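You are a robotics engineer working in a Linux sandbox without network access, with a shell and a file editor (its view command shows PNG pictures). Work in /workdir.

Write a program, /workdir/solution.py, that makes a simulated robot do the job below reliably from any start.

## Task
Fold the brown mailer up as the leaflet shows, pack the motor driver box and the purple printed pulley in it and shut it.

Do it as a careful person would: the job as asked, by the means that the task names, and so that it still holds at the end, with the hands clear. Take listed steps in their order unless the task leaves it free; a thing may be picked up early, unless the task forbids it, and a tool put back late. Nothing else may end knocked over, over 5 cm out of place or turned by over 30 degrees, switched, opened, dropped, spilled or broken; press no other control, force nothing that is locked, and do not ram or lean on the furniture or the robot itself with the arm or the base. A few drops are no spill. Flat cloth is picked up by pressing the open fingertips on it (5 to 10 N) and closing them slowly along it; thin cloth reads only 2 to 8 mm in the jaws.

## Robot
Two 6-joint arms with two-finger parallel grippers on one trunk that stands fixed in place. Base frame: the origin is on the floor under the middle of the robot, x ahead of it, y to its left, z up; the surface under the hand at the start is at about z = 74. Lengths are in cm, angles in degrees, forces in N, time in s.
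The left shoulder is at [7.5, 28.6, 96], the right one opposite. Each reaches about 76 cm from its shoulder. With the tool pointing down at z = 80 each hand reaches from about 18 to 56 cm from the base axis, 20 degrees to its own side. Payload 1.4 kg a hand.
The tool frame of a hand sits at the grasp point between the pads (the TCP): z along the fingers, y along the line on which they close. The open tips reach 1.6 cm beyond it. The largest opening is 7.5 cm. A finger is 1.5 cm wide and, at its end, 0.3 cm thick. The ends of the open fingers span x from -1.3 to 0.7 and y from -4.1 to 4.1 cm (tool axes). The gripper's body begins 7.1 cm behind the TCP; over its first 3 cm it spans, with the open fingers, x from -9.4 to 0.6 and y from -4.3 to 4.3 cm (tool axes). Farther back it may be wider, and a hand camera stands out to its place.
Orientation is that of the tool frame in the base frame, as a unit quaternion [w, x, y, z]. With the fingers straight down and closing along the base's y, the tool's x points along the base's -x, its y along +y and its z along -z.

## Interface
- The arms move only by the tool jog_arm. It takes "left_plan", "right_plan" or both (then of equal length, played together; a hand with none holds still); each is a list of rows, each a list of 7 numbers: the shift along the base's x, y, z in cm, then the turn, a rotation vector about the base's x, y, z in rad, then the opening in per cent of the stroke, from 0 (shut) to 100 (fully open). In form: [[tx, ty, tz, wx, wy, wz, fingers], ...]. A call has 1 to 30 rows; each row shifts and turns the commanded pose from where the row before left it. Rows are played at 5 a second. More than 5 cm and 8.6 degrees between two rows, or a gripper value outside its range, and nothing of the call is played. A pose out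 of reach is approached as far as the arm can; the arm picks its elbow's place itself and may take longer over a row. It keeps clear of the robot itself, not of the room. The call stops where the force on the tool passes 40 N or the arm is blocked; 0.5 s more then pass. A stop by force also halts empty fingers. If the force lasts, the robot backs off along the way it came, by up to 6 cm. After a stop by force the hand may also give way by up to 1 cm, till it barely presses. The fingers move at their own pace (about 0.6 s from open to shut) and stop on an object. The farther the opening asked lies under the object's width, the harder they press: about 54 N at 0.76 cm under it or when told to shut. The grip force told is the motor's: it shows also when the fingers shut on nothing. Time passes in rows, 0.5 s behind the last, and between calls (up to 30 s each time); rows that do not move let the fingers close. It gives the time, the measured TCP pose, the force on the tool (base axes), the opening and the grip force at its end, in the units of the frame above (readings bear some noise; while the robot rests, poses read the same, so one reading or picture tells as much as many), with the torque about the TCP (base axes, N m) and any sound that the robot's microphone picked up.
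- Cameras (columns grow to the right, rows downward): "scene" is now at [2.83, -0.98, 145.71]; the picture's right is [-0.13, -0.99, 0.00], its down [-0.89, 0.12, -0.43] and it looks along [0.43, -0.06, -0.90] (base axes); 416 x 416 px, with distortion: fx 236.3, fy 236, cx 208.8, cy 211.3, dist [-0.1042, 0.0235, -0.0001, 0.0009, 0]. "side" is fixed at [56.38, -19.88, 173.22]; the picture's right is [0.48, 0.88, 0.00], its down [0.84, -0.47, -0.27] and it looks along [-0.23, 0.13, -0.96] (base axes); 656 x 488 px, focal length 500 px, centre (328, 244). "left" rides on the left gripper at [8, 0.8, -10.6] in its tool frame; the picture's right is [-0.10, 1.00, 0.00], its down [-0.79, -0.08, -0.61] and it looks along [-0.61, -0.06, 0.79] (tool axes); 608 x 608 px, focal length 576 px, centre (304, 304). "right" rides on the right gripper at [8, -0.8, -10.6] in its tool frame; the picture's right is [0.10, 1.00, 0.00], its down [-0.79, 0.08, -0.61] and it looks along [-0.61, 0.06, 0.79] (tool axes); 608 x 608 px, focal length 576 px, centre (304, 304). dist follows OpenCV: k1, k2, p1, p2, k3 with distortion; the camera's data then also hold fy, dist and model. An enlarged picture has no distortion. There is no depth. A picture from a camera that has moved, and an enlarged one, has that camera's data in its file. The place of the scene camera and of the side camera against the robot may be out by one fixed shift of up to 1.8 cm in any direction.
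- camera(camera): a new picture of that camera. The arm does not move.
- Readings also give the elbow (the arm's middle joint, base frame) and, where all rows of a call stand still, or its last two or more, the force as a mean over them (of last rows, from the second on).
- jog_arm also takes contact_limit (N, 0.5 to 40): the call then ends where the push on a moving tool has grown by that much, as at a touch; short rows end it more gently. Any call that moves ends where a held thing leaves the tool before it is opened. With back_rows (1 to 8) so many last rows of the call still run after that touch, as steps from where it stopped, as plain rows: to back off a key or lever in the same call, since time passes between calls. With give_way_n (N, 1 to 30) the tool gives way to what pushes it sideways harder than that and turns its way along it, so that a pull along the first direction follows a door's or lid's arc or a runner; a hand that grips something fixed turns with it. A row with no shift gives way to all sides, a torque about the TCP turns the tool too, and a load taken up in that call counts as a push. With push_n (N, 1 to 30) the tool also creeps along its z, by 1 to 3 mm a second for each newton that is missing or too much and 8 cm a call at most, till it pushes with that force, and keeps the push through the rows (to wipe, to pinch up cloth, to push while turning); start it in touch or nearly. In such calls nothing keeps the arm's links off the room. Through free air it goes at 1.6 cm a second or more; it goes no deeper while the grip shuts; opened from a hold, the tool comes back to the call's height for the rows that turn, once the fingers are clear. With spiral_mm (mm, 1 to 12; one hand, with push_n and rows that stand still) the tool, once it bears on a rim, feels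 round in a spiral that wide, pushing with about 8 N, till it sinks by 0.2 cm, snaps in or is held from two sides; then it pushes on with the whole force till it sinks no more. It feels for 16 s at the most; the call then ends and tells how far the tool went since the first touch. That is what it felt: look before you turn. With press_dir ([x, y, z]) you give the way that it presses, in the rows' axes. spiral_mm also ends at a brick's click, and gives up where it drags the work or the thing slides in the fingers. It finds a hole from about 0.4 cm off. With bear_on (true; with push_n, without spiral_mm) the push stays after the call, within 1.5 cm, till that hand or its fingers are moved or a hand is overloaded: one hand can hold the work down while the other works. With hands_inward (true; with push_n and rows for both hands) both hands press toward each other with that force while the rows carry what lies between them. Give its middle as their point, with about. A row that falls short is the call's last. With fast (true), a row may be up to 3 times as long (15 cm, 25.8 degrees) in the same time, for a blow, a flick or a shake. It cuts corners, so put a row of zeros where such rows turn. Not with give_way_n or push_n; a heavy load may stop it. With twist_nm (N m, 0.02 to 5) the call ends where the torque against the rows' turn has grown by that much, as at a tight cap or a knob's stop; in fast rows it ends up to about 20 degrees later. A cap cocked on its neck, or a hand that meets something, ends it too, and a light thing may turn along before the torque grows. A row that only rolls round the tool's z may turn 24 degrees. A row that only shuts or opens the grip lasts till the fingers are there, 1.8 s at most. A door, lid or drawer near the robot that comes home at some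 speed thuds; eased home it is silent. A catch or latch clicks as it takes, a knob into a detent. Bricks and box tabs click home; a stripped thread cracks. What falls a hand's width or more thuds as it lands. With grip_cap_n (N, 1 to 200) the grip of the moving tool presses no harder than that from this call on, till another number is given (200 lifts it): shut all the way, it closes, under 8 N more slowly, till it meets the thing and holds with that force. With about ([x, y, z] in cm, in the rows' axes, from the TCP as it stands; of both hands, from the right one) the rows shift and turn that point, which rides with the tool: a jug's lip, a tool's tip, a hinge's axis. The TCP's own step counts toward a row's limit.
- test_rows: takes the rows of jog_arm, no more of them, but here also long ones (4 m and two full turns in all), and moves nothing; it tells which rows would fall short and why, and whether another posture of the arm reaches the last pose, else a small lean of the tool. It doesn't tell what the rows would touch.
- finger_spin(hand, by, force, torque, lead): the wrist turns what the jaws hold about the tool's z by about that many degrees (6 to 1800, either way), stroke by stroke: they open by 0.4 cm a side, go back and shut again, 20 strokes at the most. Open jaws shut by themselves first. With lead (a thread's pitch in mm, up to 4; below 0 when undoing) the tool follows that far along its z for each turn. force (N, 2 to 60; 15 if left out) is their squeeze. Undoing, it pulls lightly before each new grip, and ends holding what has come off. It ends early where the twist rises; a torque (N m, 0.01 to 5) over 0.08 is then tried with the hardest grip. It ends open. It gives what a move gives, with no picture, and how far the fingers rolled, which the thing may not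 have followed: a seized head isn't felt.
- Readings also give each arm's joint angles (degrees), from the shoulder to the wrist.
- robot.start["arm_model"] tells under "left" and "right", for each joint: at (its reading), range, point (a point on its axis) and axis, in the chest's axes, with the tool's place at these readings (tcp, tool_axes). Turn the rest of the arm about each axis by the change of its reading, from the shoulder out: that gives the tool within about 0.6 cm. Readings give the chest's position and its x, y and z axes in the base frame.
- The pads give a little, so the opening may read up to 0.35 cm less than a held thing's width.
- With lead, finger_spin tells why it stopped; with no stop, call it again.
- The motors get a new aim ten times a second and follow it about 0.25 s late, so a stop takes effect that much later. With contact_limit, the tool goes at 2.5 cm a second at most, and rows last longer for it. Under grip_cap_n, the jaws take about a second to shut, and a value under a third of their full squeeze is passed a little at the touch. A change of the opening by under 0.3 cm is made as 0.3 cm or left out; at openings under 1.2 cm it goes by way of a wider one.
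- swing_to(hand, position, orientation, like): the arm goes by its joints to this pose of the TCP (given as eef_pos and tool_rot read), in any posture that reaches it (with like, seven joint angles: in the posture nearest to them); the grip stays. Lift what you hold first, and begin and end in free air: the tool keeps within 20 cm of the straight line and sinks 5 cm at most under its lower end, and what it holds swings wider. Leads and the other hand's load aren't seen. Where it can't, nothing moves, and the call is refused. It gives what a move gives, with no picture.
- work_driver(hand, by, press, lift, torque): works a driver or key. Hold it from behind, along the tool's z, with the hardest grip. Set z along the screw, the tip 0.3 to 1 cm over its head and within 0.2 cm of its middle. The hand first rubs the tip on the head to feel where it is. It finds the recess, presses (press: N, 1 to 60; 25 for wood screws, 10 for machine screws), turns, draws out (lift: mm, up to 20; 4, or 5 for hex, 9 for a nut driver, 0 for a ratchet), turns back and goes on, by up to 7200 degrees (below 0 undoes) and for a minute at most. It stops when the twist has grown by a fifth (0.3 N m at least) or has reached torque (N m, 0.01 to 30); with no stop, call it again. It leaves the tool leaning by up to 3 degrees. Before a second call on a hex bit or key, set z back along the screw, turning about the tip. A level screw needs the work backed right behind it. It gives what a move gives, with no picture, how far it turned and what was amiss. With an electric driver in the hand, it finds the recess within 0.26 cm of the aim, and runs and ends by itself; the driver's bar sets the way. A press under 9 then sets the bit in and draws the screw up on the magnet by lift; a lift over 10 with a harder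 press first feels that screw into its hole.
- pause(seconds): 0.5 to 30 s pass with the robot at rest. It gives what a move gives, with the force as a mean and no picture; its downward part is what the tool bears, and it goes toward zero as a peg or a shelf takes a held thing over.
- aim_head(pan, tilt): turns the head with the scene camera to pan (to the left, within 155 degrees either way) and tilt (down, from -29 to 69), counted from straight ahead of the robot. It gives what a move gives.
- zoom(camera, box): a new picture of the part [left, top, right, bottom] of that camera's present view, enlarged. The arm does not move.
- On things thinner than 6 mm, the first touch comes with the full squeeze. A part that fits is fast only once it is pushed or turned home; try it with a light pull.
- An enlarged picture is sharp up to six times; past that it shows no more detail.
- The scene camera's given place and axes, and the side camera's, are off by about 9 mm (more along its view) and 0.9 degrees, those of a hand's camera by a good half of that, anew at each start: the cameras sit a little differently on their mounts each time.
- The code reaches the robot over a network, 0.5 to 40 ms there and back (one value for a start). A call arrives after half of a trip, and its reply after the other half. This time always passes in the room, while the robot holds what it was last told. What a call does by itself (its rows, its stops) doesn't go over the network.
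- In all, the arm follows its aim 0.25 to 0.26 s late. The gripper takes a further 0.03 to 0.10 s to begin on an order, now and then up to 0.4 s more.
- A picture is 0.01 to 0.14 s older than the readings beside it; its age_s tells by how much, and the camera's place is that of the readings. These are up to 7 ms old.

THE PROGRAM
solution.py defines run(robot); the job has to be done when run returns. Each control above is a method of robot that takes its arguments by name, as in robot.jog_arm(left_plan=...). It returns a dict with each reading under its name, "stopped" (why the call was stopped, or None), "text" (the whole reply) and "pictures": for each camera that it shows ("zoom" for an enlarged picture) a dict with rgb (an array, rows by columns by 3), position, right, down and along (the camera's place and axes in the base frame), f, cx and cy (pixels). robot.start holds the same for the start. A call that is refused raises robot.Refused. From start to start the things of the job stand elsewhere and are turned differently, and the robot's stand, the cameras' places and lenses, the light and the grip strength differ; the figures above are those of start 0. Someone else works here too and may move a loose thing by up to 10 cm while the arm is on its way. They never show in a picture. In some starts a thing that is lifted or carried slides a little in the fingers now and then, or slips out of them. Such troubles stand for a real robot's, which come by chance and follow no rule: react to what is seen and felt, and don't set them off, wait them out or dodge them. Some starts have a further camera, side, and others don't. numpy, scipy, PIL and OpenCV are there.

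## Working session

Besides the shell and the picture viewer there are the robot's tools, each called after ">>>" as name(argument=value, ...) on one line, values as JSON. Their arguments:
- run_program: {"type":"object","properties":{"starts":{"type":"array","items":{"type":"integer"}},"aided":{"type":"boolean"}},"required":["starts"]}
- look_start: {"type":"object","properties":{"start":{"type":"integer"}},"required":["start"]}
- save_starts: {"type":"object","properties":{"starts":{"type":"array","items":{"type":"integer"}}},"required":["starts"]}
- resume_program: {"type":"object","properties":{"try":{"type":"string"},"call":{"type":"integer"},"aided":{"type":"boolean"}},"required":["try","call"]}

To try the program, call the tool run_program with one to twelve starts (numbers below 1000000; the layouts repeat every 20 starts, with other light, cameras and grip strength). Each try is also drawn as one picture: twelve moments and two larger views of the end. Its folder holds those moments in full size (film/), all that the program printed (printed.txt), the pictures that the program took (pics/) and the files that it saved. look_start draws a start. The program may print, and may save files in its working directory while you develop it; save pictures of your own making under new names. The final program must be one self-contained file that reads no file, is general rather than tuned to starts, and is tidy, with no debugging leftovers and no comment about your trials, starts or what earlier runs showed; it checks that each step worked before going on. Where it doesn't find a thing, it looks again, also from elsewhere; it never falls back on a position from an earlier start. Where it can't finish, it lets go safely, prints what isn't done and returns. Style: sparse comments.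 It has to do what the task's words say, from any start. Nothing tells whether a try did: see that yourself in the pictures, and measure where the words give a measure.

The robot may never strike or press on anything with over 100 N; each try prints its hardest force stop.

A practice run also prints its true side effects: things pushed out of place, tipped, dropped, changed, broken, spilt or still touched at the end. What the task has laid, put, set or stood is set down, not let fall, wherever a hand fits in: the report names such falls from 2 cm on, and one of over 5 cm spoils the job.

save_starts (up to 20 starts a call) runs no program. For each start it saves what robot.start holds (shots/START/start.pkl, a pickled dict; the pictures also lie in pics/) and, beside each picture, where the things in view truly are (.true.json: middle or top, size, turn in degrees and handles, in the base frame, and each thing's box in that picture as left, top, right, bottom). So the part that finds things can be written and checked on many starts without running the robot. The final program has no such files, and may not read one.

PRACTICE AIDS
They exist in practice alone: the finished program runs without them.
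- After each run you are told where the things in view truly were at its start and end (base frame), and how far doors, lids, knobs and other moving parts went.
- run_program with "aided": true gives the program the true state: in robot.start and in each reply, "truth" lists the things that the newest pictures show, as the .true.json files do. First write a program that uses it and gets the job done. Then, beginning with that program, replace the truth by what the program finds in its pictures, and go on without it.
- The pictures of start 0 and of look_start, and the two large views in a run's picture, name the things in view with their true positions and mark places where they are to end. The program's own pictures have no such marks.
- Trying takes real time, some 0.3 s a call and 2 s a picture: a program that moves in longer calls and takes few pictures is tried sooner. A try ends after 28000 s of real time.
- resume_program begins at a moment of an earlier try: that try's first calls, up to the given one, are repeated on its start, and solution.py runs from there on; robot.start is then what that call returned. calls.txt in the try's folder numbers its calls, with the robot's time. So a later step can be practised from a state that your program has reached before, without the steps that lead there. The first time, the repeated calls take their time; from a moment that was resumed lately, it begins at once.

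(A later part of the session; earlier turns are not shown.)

View /workdir/v/a.png

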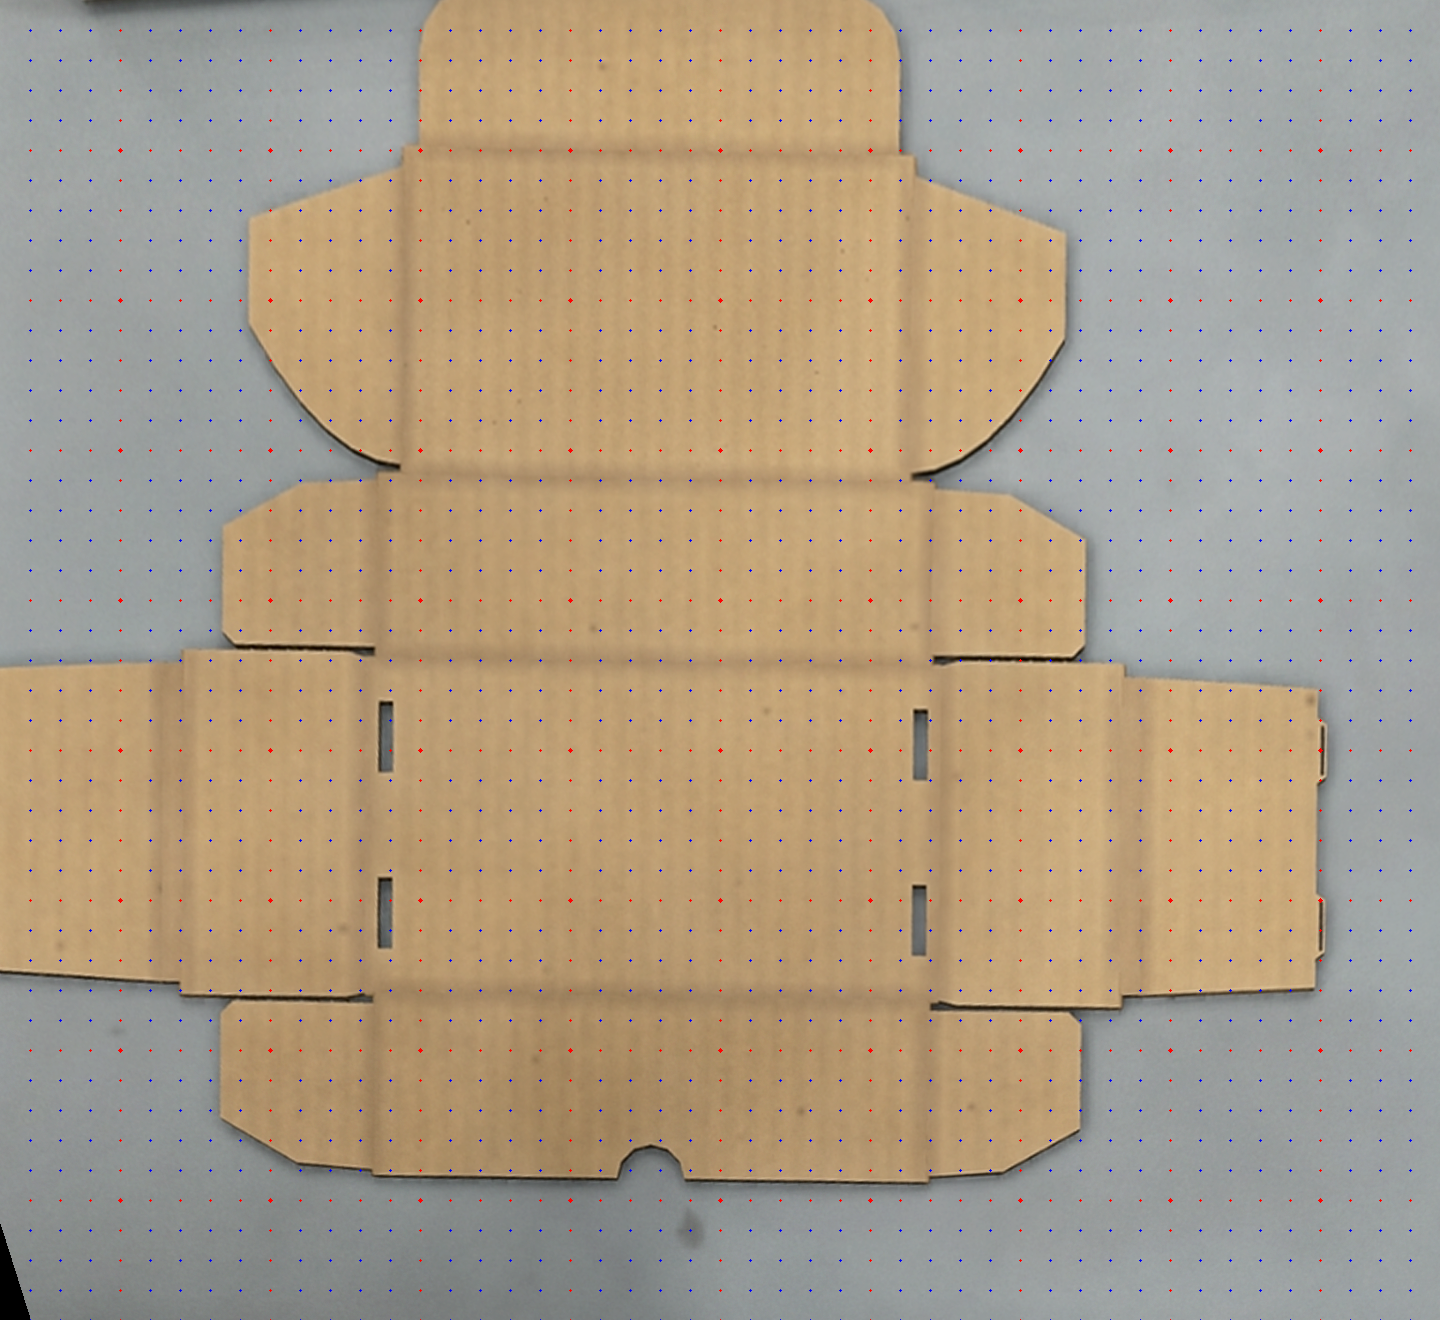

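```bash
cd /workdir; ls; cat dev/base.py; cat dev/last.sh dev/sheet.py; ls runs
```

```text
dev
pics
runs
shots
solution.py
start0
v
import numpy as np, cv2, os, json, time
from scipy.spatial.transform import Rotation as Rot
np.set_printoptions(precision=2, suppress=True, linewidth=200)
def A(*a): return np.array(a if len(a)>1 else a[0], float)
def unit(v): v=A(v); return v/np.linalg.norm(v)
def rot(axis, deg): return Rot.from_rotvec(unit(axis)*np.radians(deg)).as_matrix()
def quat(q): return Rot.from_quat([q[1],q[2],q[3],q[0]]).as_matrix()
def rotvec(R): return Rot.from_matrix(R).as_rotvec()
X,Y,Z=np.eye(3)
DOWN=np.diag([-1.,1,-1])
def frame(z,y):
    z=unit(z); y=A(y); y=unit(y-z*(y@z)); return np.c_[np.cross(y,z),y,z]
LOG=[None]
def log(*a):
    if LOG[0] is None: LOG[0]=open('log.txt','a')
    print(*a,file=LOG[0],flush=True)

class Rig:
    def __init__(s,robot):
        s.robot=robot; s.r=robot.start; s.n=0; s.T={}
        s.cmd={h:[s.pos(h),s.ori(h),s.r[h+'_width']/7.5*100] for h in('left','right')}
        s.note(s.r)
    def note(s,r):
        for t in r.get('truth') or []: s.T[t['name'].replace('brown mailer ','')]=dict(t,t=s.r['clock'])
    def pos(s,h): return A(s.r[h+'_eef_pos'])
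    def ori(s,h): return quat(s.r[h+'_tool_rot'])
    def joints(s,h): return np.delete(A(s.r[h+'_joint angles']),2)
    def play(s,paths,**kw):
        n=max(len(p) for p in paths.values())
        for i in range(0,n,30):
            args={}
            for h,path in paths.items():
                rows=[]
                for k in range(i,min(n,i+30)):
                    p,R,g=path[min(k,len(path)-1)]
                    c=s.cmd[h]
                    rows.append([*map(float,p-c[0]),*map(float,rotvec(R@c[1].T)),float(np.clip(g,0,100))])
                    s.cmd[h]=[A(p),R,g]
                args[h+'_plan']=rows
            s.r=s.robot.jog_arm(**args,**kw); s.n+=1; s.note(s.r)
            extra=[l for l in s.r['text'].split('\n') if not l.startswith(('clock','left_','right_','chest','head','left joints','right joints'))]
            if extra or s.r['stopped']: log('   !!',s.r['clock'],s.r['stopped'],extra)
            if s.r['stopped']:
                for h in paths: s.cmd[h][:2]=[s.pos(h),s.ori(h)]
                return False
        return True
    def line(s,a,b,n):
        w=rotvec(b[1]@a[1].T)
        return [[a[0]+(b[0]-a[0])*t,Rot.from_rotvec(w*t).as_matrix()@a[1],a[2]+(b[2]-a[2])*t] for t in np.arange(1,n+1)/n]
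    def go(s,step=3.0,turn=8.0,rest=0,kw={},**goals):
        """goals: hand -> list of waypoints (p,R,g), None keeps"""
        goals={h:(w if isinstance(w,list) else [w]) for h,w in goals.items()}
        paths={h:[] for h in goals}; cur={h:s.cmd[h] for h in goals}
        for k in range(max(len(w) for w in goals.values())):
            nxt={}; n=1
            for h,w in goals.items():
                b=w[min(k,len(w)-1)]; b=list(b)+[None]*(3-len(b))
                b=[cur[h][i] if b[i] is None else b[i] for i in range(3)]; b[0]=A(b[0]); nxt[h]=b
                n=max(n,int(np.ceil(np.linalg.norm(b[0]-cur[h][0])/step-1e-6)),int(np.ceil(np.degrees(np.linalg.norm(rotvec(b[1]@cur[h][1].T)))/turn-1e-6)))
            for h in goals: paths[h]+=s.line(cur[h],nxt[h],n)
            cur=nxt
        for h in goals: paths[h]+=[paths[h][-1]]*rest
        return s.play(paths,**kw)
    def st(s,h):
        c=s.cmd[h]
        return f"{h[0]} p{s.pos(h)} e{s.pos(h)-c[0]} r{np.degrees(rotvec(s.ori(h)@c[1].T)).round(1)} F{A(s.r[h+'_force'])} w{s.r[h+'_width']} q{s.joints(h).round(0)}"
    def cam(s,c):
        r=s.robot.camera(camera=c); s.n+=1; s.note(r); return r['pictures'][c]
    def zoom(s,c,box):
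        r=s.robot.zoom(camera=c,box=[int(round(b)) for b in box]); s.n+=1; s.note(r); return r['pictures']['zoom']
def project(pic,P):
    d=np.atleast_2d(P)-pic['position']
    z=d@pic['along']; x=d@pic['right']/z; y=d@pic['down']/z
    if pic.get('dist') is not None:
        k1,k2,p1,p2,k3=pic['dist']; r2=x*x+y*y; g=1+k1*r2+k2*r2**2+k3*r2**3
        x,y=x*g+2*p1*x*y+p2*(r2+2*x*x),y*g+p1*(r2+2*y*y)+2*p2*x*y
    return np.c_[pic['cx']+pic['f']*x,pic['cy']+pic.get('fy',pic['f'])*y]
def save(name,pic,txt=''):
    im=np.ascontiguousarray(pic['rgb'][:,:,::-1]).copy()
    if txt: cv2.putText(im,txt,(4,16),0,0.5,(0,0,255),1,cv2.LINE_AA)
    os.makedirs('s',exist_ok=True); cv2.imwrite('s/'+name+'.png',im)

# ---- kinematics (right arm; the left is its mirror image)
MIR=np.diag([1.,-1,1])
LO=A(-148,-88,2,-88,2,-118); HI=A(173,118,175,88,178,118)
def fk(h,q):
    q1,q2,q3,q4,q5,q6=q
    R=rot(Z,q1); p=A(6,-30,96)+R@A(2,0,0); pts=[p]
    R=R@rot(Y,q2); p=p+R@A(0,0,26.4); pts.append(p)
    R=R@rot(Y,q3); p=p+R@A(-6,0,24.5); pts.append(p)
    R=R@rot(Y,q4); p=p+R@A(0,0,7.4); pts.append(p); R4=R
    R=R@rot(X,q5-90)@rot(Z,q6); p=p+R@A(4.42,0,16.63); pts.append(p)
    if h=='left': return MIR@p,MIR@R@MIR,[MIR@a for a in pts],MIR@R4@MIR
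    return p,R,pts,R4
def ik(h,p,R):
    if h=='left': p,R=MIR@p,MIR@R@MIR
    w=p-R@A(4.42,0,16.63)-A(6,-30,96)
    q1=np.degrees(np.arctan2(w[1],w[0])); R1=rot(Z,q1)
    w=R1.T@w-A(2,0,0); z=R1.T@R[:,2]
    b=np.degrees(np.arctan2(z[0],z[2]))%360; q5=90-np.degrees(np.arcsin(z[1]))
    w=w-7.4*A(np.sin(np.radians(b)),0,np.cos(np.radians(b)))
    d=np.hypot(w[0],w[2]); f=np.hypot(24.5,6)
    c=(d*d-26.4**2-f*f)/(2*26.4*f)
    if abs(c)>1: return None
    e=np.arccos(c)
    q2=np.degrees(np.arctan2(w[0],w[2])-np.arctan2(f*np.sin(e),26.4+f*np.cos(e)))
    q3=np.degrees(e+np.arctan2(6,24.5))
    M=(R1@rot(Y,b)@rot(X,q5-90)).T@R
    return A(q1,q2,q3,b-q2-q3,q5,np.degrees(np.arctan2(M[1,0],M[0,0])))
def margin(h,p,R):
    q=ik(h,p,R)
    return -99 if q is None else min((q-LO).min(),(HI-q).min())
def tool(head,lean=(0,0)):
    """fingers down, slanted side toward heading `head`; the wrist leans by |lean| degrees toward lean (x,y)"""
    R=rot(Z,head)@DOWN; a=np.hypot(*lean)
    return rot(np.cross(Z,A(*lean,0)),a)@R if a>1e-6 else R
TIP=A(0,0,1.6)
class Mailer:
    def __init__(s,c,yaw): s.c=A(c[0],c[1],74.0); s.R=rot(Z,yaw); s.yaw=yaw
    def p(s,u,v,z): return s.c+s.R@A(u,v,z)
    def loc(s,P): return s.R.T@(P-s.c)
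    def pose(s,uvz,R,g=None,tip=TIP):
        R=s.R@R; return (s.p(*uvz)-R@A(tip),R,g)
def true_mailer(g):
    t=g.T['brown mailer']; return Mailer(t['centre'],t['yaw']+90)
def angles(g):
    sh=lambda n:''.join(w[0] if w in('left','right') else w[:2] for w in n.split())
    t=g.T['brown mailer']
    return f"M{t['centre']} {t['yaw']} tilt{t['tilt']} "+' '.join(f"{sh(n)}={t['now']:.0f}" for n,t in sorted(g.T.items()) if 'now' in t and t['t']==g.r['clock'] and abs(t['now'])>=1)
def snap(g,name,m,half=22,cam='scene',at=(0,0,3)):
    pic=g.robot.start['pictures'][cam] if not hasattr(g,'pic0') else g.pic0[cam]
    P=m.p(*at); c=project(pic,P)[0]; r=half*pic['f']/((P-pic['position'])@pic['along'])
    H,W=(416,416) if cam=='scene' else (488,656)
    save(f'{g.n:03d}_{name}',g.zoom(cam,[max(0,c[0]-r),max(0,c[1]-r),min(W,c[0]+r),min(H,c[1]+r)]))
def lowtip(R,y=0.0):
    """the tip's lowest corner, for tool orientation R"""
    return A(0.65 if R[2,0]<-0.02 else -0.6 if R[2,0]>0.02 else 0,y,1.6)
def brief(g,h):
    c=g.cmd[h]; return f"{h[0]} e{g.pos(h)-c[0]} F{A(g.r[h+'_force'])}"
def tipshot(g,h,name,r=130):
    save(f'{g.n:03d}_{name}',g.zoom(h,[304-r,max(0,265-r),304+r,265+r]))
#!/bin/bash
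# last.sh cols size [glob]
d=$(ls -d /workdir/runs/* | tail -1); echo $d; cut -c1-${W:-260} $d/log.txt; tail -5 $d/printed.txt
G=${G:-1.3} python3 /workdir/dev/sheet.py ${1:-3} ${2:-416} "$d/s/${3:-*}"
import sys,glob,cv2,numpy as np,os
# usage: sheet.py cols size files/globs...
cols,size=int(sys.argv[1]),int(sys.argv[2])
fs=[f for g in sys.argv[3:] for f in sorted(glob.glob(g))]
rows=(len(fs)+cols-1)//cols
W=np.zeros((rows*size,cols*size,3),np.uint8)
for i,f in enumerate(fs):
    im=cv2.imread(f); k=size/max(im.shape[:2]); im=cv2.resize(im,None,fx=k,fy=k,interpolation=cv2.INTER_AREA if k<1 else cv2.INTER_CUBIC)[:size,:size]
    g=float(os.environ.get('G',1))
    if g!=1: im=(255*(im/255)**(1/g)).astype(np.uint8)
    cv2.putText(im,os.path.basename(f)[:-4],(3,im.shape[0]-5),0,0.45,(255,0,0),1,cv2.LINE_AA)
    W[i//cols*size:i//cols*size+im.shape[0],i%cols*size:i%cols*size+im.shape[1]]=im
cv2.imwrite('/workdir/v/a.png',W); print(len(fs),W.shape)
002_start7
003_start7
004_start3
005_start3
006_start7
007_start7
008_start7
009_start7
010_start7
011_start7
012_start7
013_start7
014_start7
015_start7
016_start7
017_start7
```

```bash
cd /workdir; cat solution.py; ls shots/7 shots/7/pics; cat shots/7/pics/*scene*.true.json | head -150
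```

```text
import sys; sys.path.insert(0,'/workdir/dev')
from base import *
import pickle
def run(robot):
    g=Rig(robot); m=true_mailer(g); sc=robot.start['pictures']['scene']; D=[]
    for u in (-4,8,20):
        for v in (-14,0,14):
            c=project(sc,m.p(u,v,0))[0]; D.append(g.zoom('scene',[c[0]-34,c[1]-34,c[0]+34,c[1]+34]))
    pickle.dump(D,open('D.pkl','wb'))
    def reach(h,goals):
        rows=[]; c=g.cmd[h]
        for p,R in goals:
            rows.append([*map(float,p-c[0]),*map(float,rotvec(R@c[1].T)),0.]); c=(p,R)
        return robot.test_rows(**{h+'_plan':rows})['text']
    for head,lean in ((90,(0,0)),(90,(-20,0)),(90,(-45,0)),(90,(-60,0)),(0,(0,0)),(0,(0,-45))):
        for z in (75.6,80):
            R=tool(head,lean)
            log(head,lean,z,reach('right',[(A(40,-10,z),R),(A(5,-10,z),R)])[28:150])
shots/7:
pics
start.pkl

shots/7/pics:
000_left.json
000_left.png
000_left.true.json
000_right.json
000_right.png
000_right.true.json
000_scene.json
000_scene.png
000_scene.true.json
000_side.json
000_side.png
000_side.true.json
{"time_s": 0.0, "things": [{"name": "brown mailer", "centre": [36.4, 7.1, 74.1], "size": [18.6, 10.8, 0.3], "yaw": -90.0, "tilt": 0, "foot_top_z": [74.0, 74.3], "box": [162, 236, 220, 270]}, {"name": "motor driver box", "centre": [51.8, 38.2, 74.9], "size": [8.0, 4.8, 1.8], "yaw": -108.0, "tilt": 0, "foot_top_z": [74.0, 75.8], "box": [107, 199, 132, 218]}, {"name": "brown mailer inside", "top": [36.8, 7.1, 74.3], "size": [14.2, 8.1], "yaw": -90.0}, {"name": "purple printed pulley", "centre": [47.6, -22.8, 74.8], "size": [5.0, 4.8, 1.7], "yaw": -163.0, "tilt": 0, "foot_top_z": [74.0, 75.7], "box": [269, 224, 284, 238]}, {"name": "teal t-shirt", "centre": [61.9, -42.0, 77.5], "corners": [[59.0, -52.0, 74.6], [72.1, -48.4, 74.8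], [65.7, -33.5, 75.0], [51.0, -35.3, 74.4]], "top_z": 86.8, "own_corners": [[53.8, -41.6, 74.2], [61.4, -39.7, 74.1], [63.5, -51.9, 74.1], [55.8, -34.7, 74.3]], "lies_open": 0.17, "neck": [71.1, -47.3, 74.2], "box": [297, 176, 346, 228]}, {"name": "napkin", "centre": [59.6, 53.8, 76.2], "corners": [[54.1, 45.5, 74.1], [70.3, 63.3, 74.1], [64.8, 65.6, 75.8], [49.9, 55.8, 75.0]], "top_z": 80.5, "own_corners": [[49.9, 55.8, 75.0], [54.1, 45.5, 74.1], [56.6, 46.9, 74.1], [70.3, 63.3, 74.1]], "lies_open": 0.23, "box": [68, 173, 111, 210]}, {"name": "brown mailer left inner wall", "centre": [36.4, 25.9, 74.1], "handles": [[36.4, 28.0, 74.1]], "moves": "turns", "axis": [1.0, 0.0, 0.0], "pivot": [36.4, 23.0, 74.1], "now": 0.0, "shut_open": [90.0, 0.0], "box": [128, 235, 151, 262]}, {"name": "brown mailer left wall top", "centre": [36.4, 22.7, 74.1], "moves": "turns", "axis": [1.0, 0.0, 0.0], "pivot": [36.4, 22.3, 74.1], "now": 0.0, "shut_open": [90.0, 0.0], "box": [144, 235, 152, 262]}, {"name": "brown mailer right inner wall", "centre": [36.4, -11.7, 74.1], "handles": [[36.4, -13.8, 74.1]], "moves": "turns", "axis": [-1.0, 0.0, 0.0], "pivot": [36.4, -8.8, 74.1], "now": 0.0, "shut_open": [90.0, 0.0], "box": [238, 243, 256, 271]}, {"name": "brown mailer left outer wall", "centre": [36.4, 19.4, 74.1], "moves": "turns", "axis": [1.0, 0.0, 0.0], "pivot": [36.4, 16.4, 74.1], "now": -0.0, "shut_open": [90.0, 0.0], "box": [145, 235, 169, 265]}, {"name": "brown mailer right wall top", "centre": [36.4, -8.5, 74.1], "moves": "turns", "axis": [-1.0, 0.0, 0.0], "pivot": [36.4, -8.1, 74.1], "now": 0.0, "shut_open": [90.0, 0.0], "box": [236, 242, 238, 271]}, {"name": "brown mailer left front ear", "centre": [28.2, 18.5, 74.1], "handles": [[28.5, 20.3, 74.1]], "moves": "turns", "axis": [1.0,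 0.0, 0.0], "pivot": [27.9, 16.1, 74.1], "now": -0.0, "shut_open": [90.0, 0.0], "box": [146, 264, 163, 281]}]}
```

View /workdir/v/ortho.png

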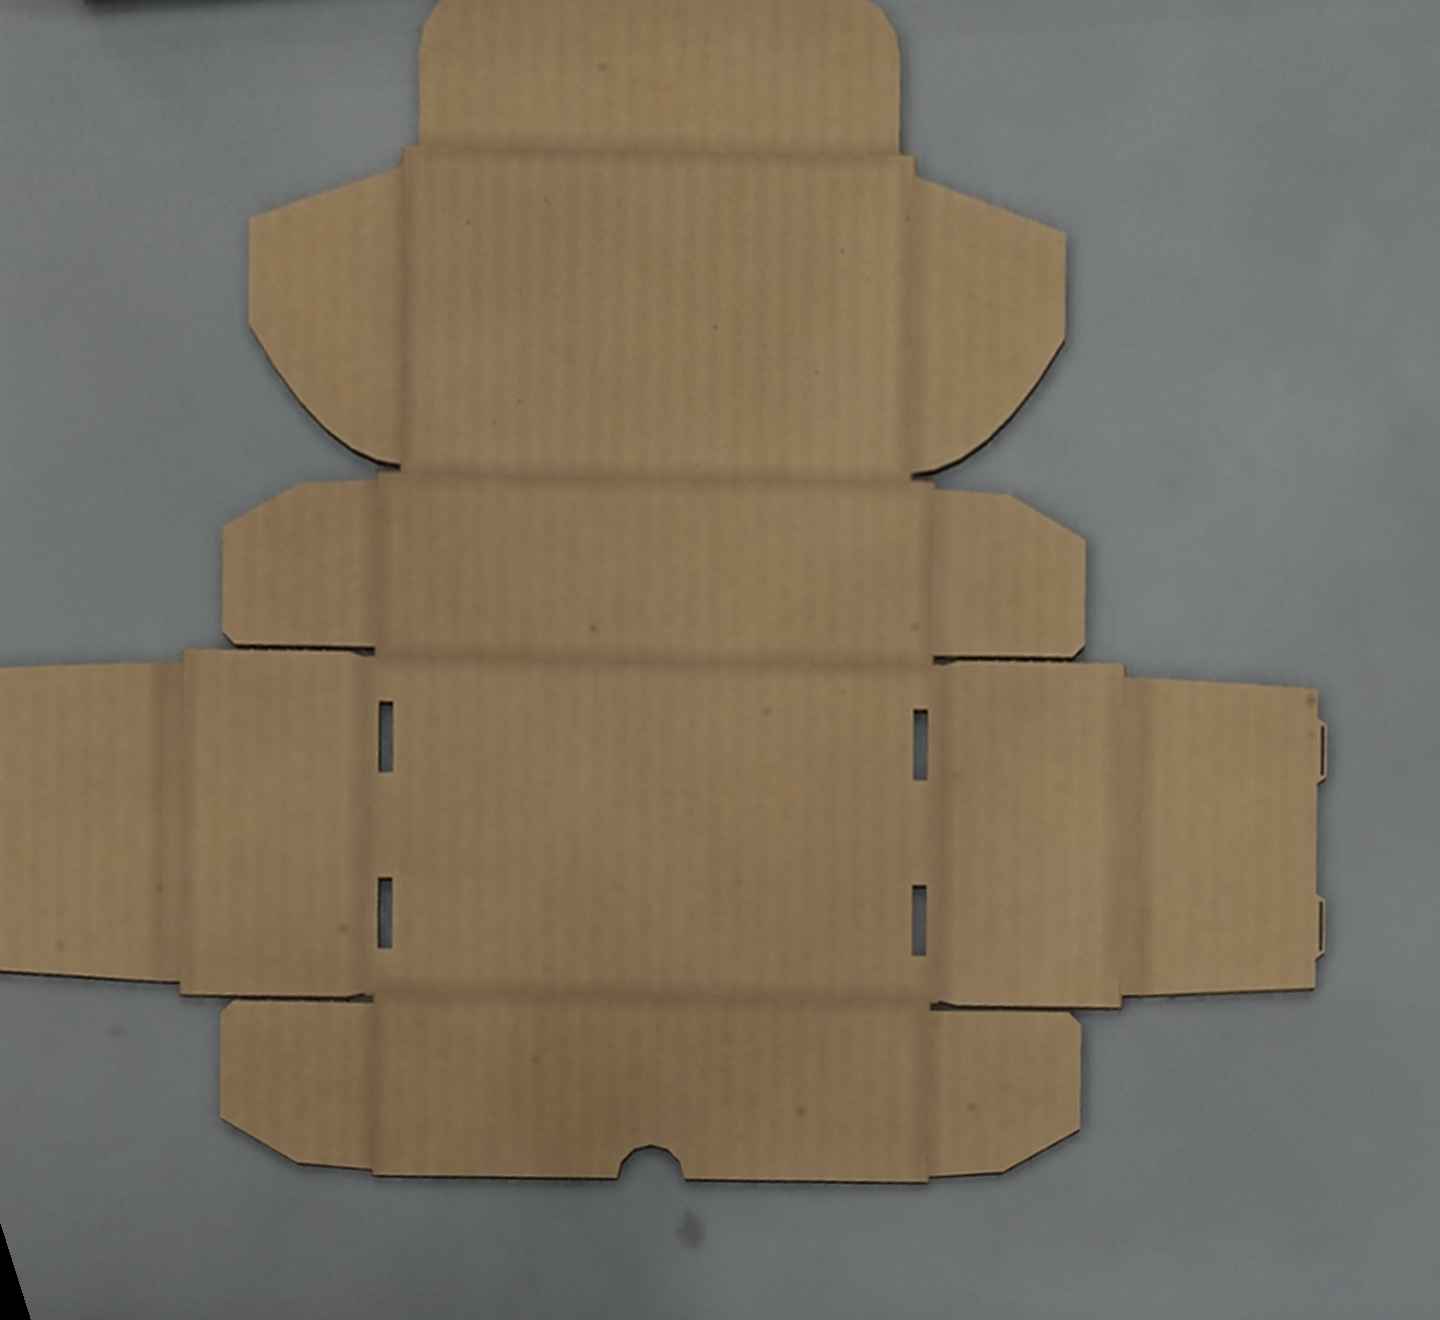

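```bash
cd /workdir; ls v | head -40; ls pics | head
```

```text
a.png
all_scene.png
g
ortho.png
```

View /workdir/start0/pics/000_side.png

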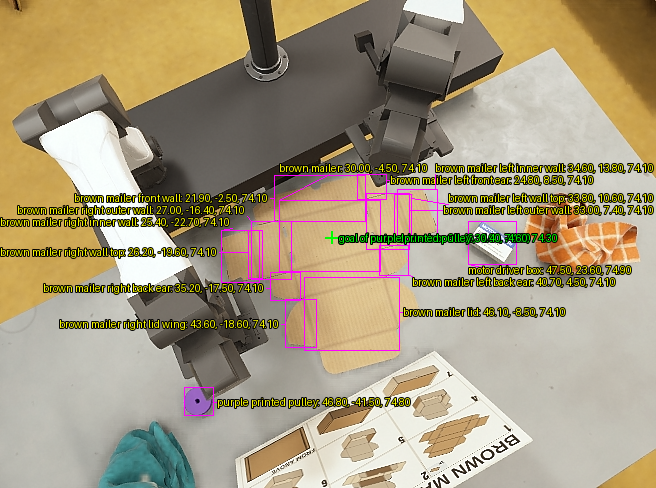

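```bash
cd /workdir; cat runs/017_start7/calls.txt | head -5; ls runs/017_start7; python3 - <<'E'
import json,glob,numpy as np
for s in range(20):
    T={}
    for f in glob.glob(f'shots/{s}/pics/*.true.json'):
        for t in json.load(open(f))['things']: T[t['name']]=t
    m=T['brown mailer']; c=np.array(m['centre'][:2]); y=np.radians(m['yaw']+90); R=np.array([[np.cos(y),-np.sin(y)],[np.sin(y),np.cos(y)]])
    o=''
    for n in T:
        if n.startswith('brown'): continue
        t=T[n]; p=np.array(t['centre'][:2]); o+=f" | {n[:6]} {p.round(0)} uv{(R.T@(p-c)).round(0)}" + (f" y{t['yaw']:.0f}" if n.startswith('motor') else '') if n[:3] in('mot','pur') else ''
    print(s,c,round(m['yaw']+90),o)
E
```

```text
1 0.1 s zoom
2 0.1 s zoom
3 0.1 s zoom
4 0.1 s zoom
5 0.1 s zoom
D.pkl
calls.txt
film
film.png
log.txt
pics
printed.txt
solution.py
0 [30.  -4.5] -14  | motor  [48. 24.] uv[10. 31.] y25 | purple [ 47. -42.] uv[ 25. -32.]
1 [33.2  3.5] -18  | motor  [44. 36.] uv[ 1. 34.] y-89 | purple [ 51. -26.] uv[ 26. -23.]
2 [35.9 -9.9] 0  | motor  [44. 29.] uv[ 8. 38.] y94 | purple [ 48. -36.] uv[ 12. -26.]
3 [30.6  7. ] -13  | motor  [48. 46.] uv[ 8. 41.] y92 | purple [ 46. -18.] uv[ 20. -21.]
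4 [24.8 11.4] -5  | motor  [37. 36.] uv[10. 26.] y121 | purple [ 40. -22.] uv[ 18. -32.]
5 [35.8  8.4] 24  | motor  [48. 40.] uv[23. 24.] y67 | purple [ 51. -24.] uv[  1. -36.]
6 [28.8 10.2] 6  | motor  [45. 32.] uv[18. 20.] y-161 | purple [ 45. -22.] uv[ 13. -34.]
7 [36.4  7.1] 0  | motor  [52. 38.] uv[15. 31.] y-108 | purple [ 48. -23.] uv[ 11. -30.]
8 [32.   5.8] 0  | motor  [43. 35.] uv[11. 29.] y-47 | purple [ 44. -19.] uv[ 12. -25.]
9 [37.4 -7.9] -8  | motor  [46. 25.] uv[ 4. 34.] y36 | purple [ 48. -34.] uv[ 15. -24.]
10 [23.6 -8.5] -3  | motor  [36. 23.] uv[11. 32.] y-75 | purple [ 39. -38.] uv[ 17. -28.]
11 [36.9 -3.9] 2  | motor  [46. 21.] uv[10. 25.] y-7 | purple [ 51. -31.] uv[ 13. -28.]
12 [40.8  1.6] -20  | motor  [52. 31.] uv[ 0. 31.] y36 | purple [ 54. -27.] uv[ 22. -22.]
13 [36.7 -3.3] 15  | motor  [48. 26.] uv[19. 26.] y-156 | purple [ 49. -31.] uv[  5. -30.]
14 [39.6  1.4] 17  | motor  [49. 36.] uv[19. 30.] y-36 | purple [ 54. -24.] uv[  6. -28.]
15 [ 39.2 -10.5] 0  | motor  [56. 25.] uv[16. 35.] y-13 | purple [ 57. -40.] uv[ 18. -29.]
16 [34.7  5.8] 21  | motor  [46. 35.] uv[21. 24.] y73 | purple [ 46. -23.] uv[  0. -31.]
17 [ 30.2 -12.8] 2  | motor  [39. 21.] uv[10. 34.] y-29 | purple [ 46. -40.] uv[ 15. -27.]
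18 [32.  -2.1] -29  | motor  [41. 27.] uv[-6. 30.] y-141 | purple [ 44. -36.] uv[ 27. -24.]
19 [33.7 -4.8] 15  | motor  [45. 31.] uv[20. 32.] y139 | purple [ 50. -28.] uv[ 10. -26.]
```

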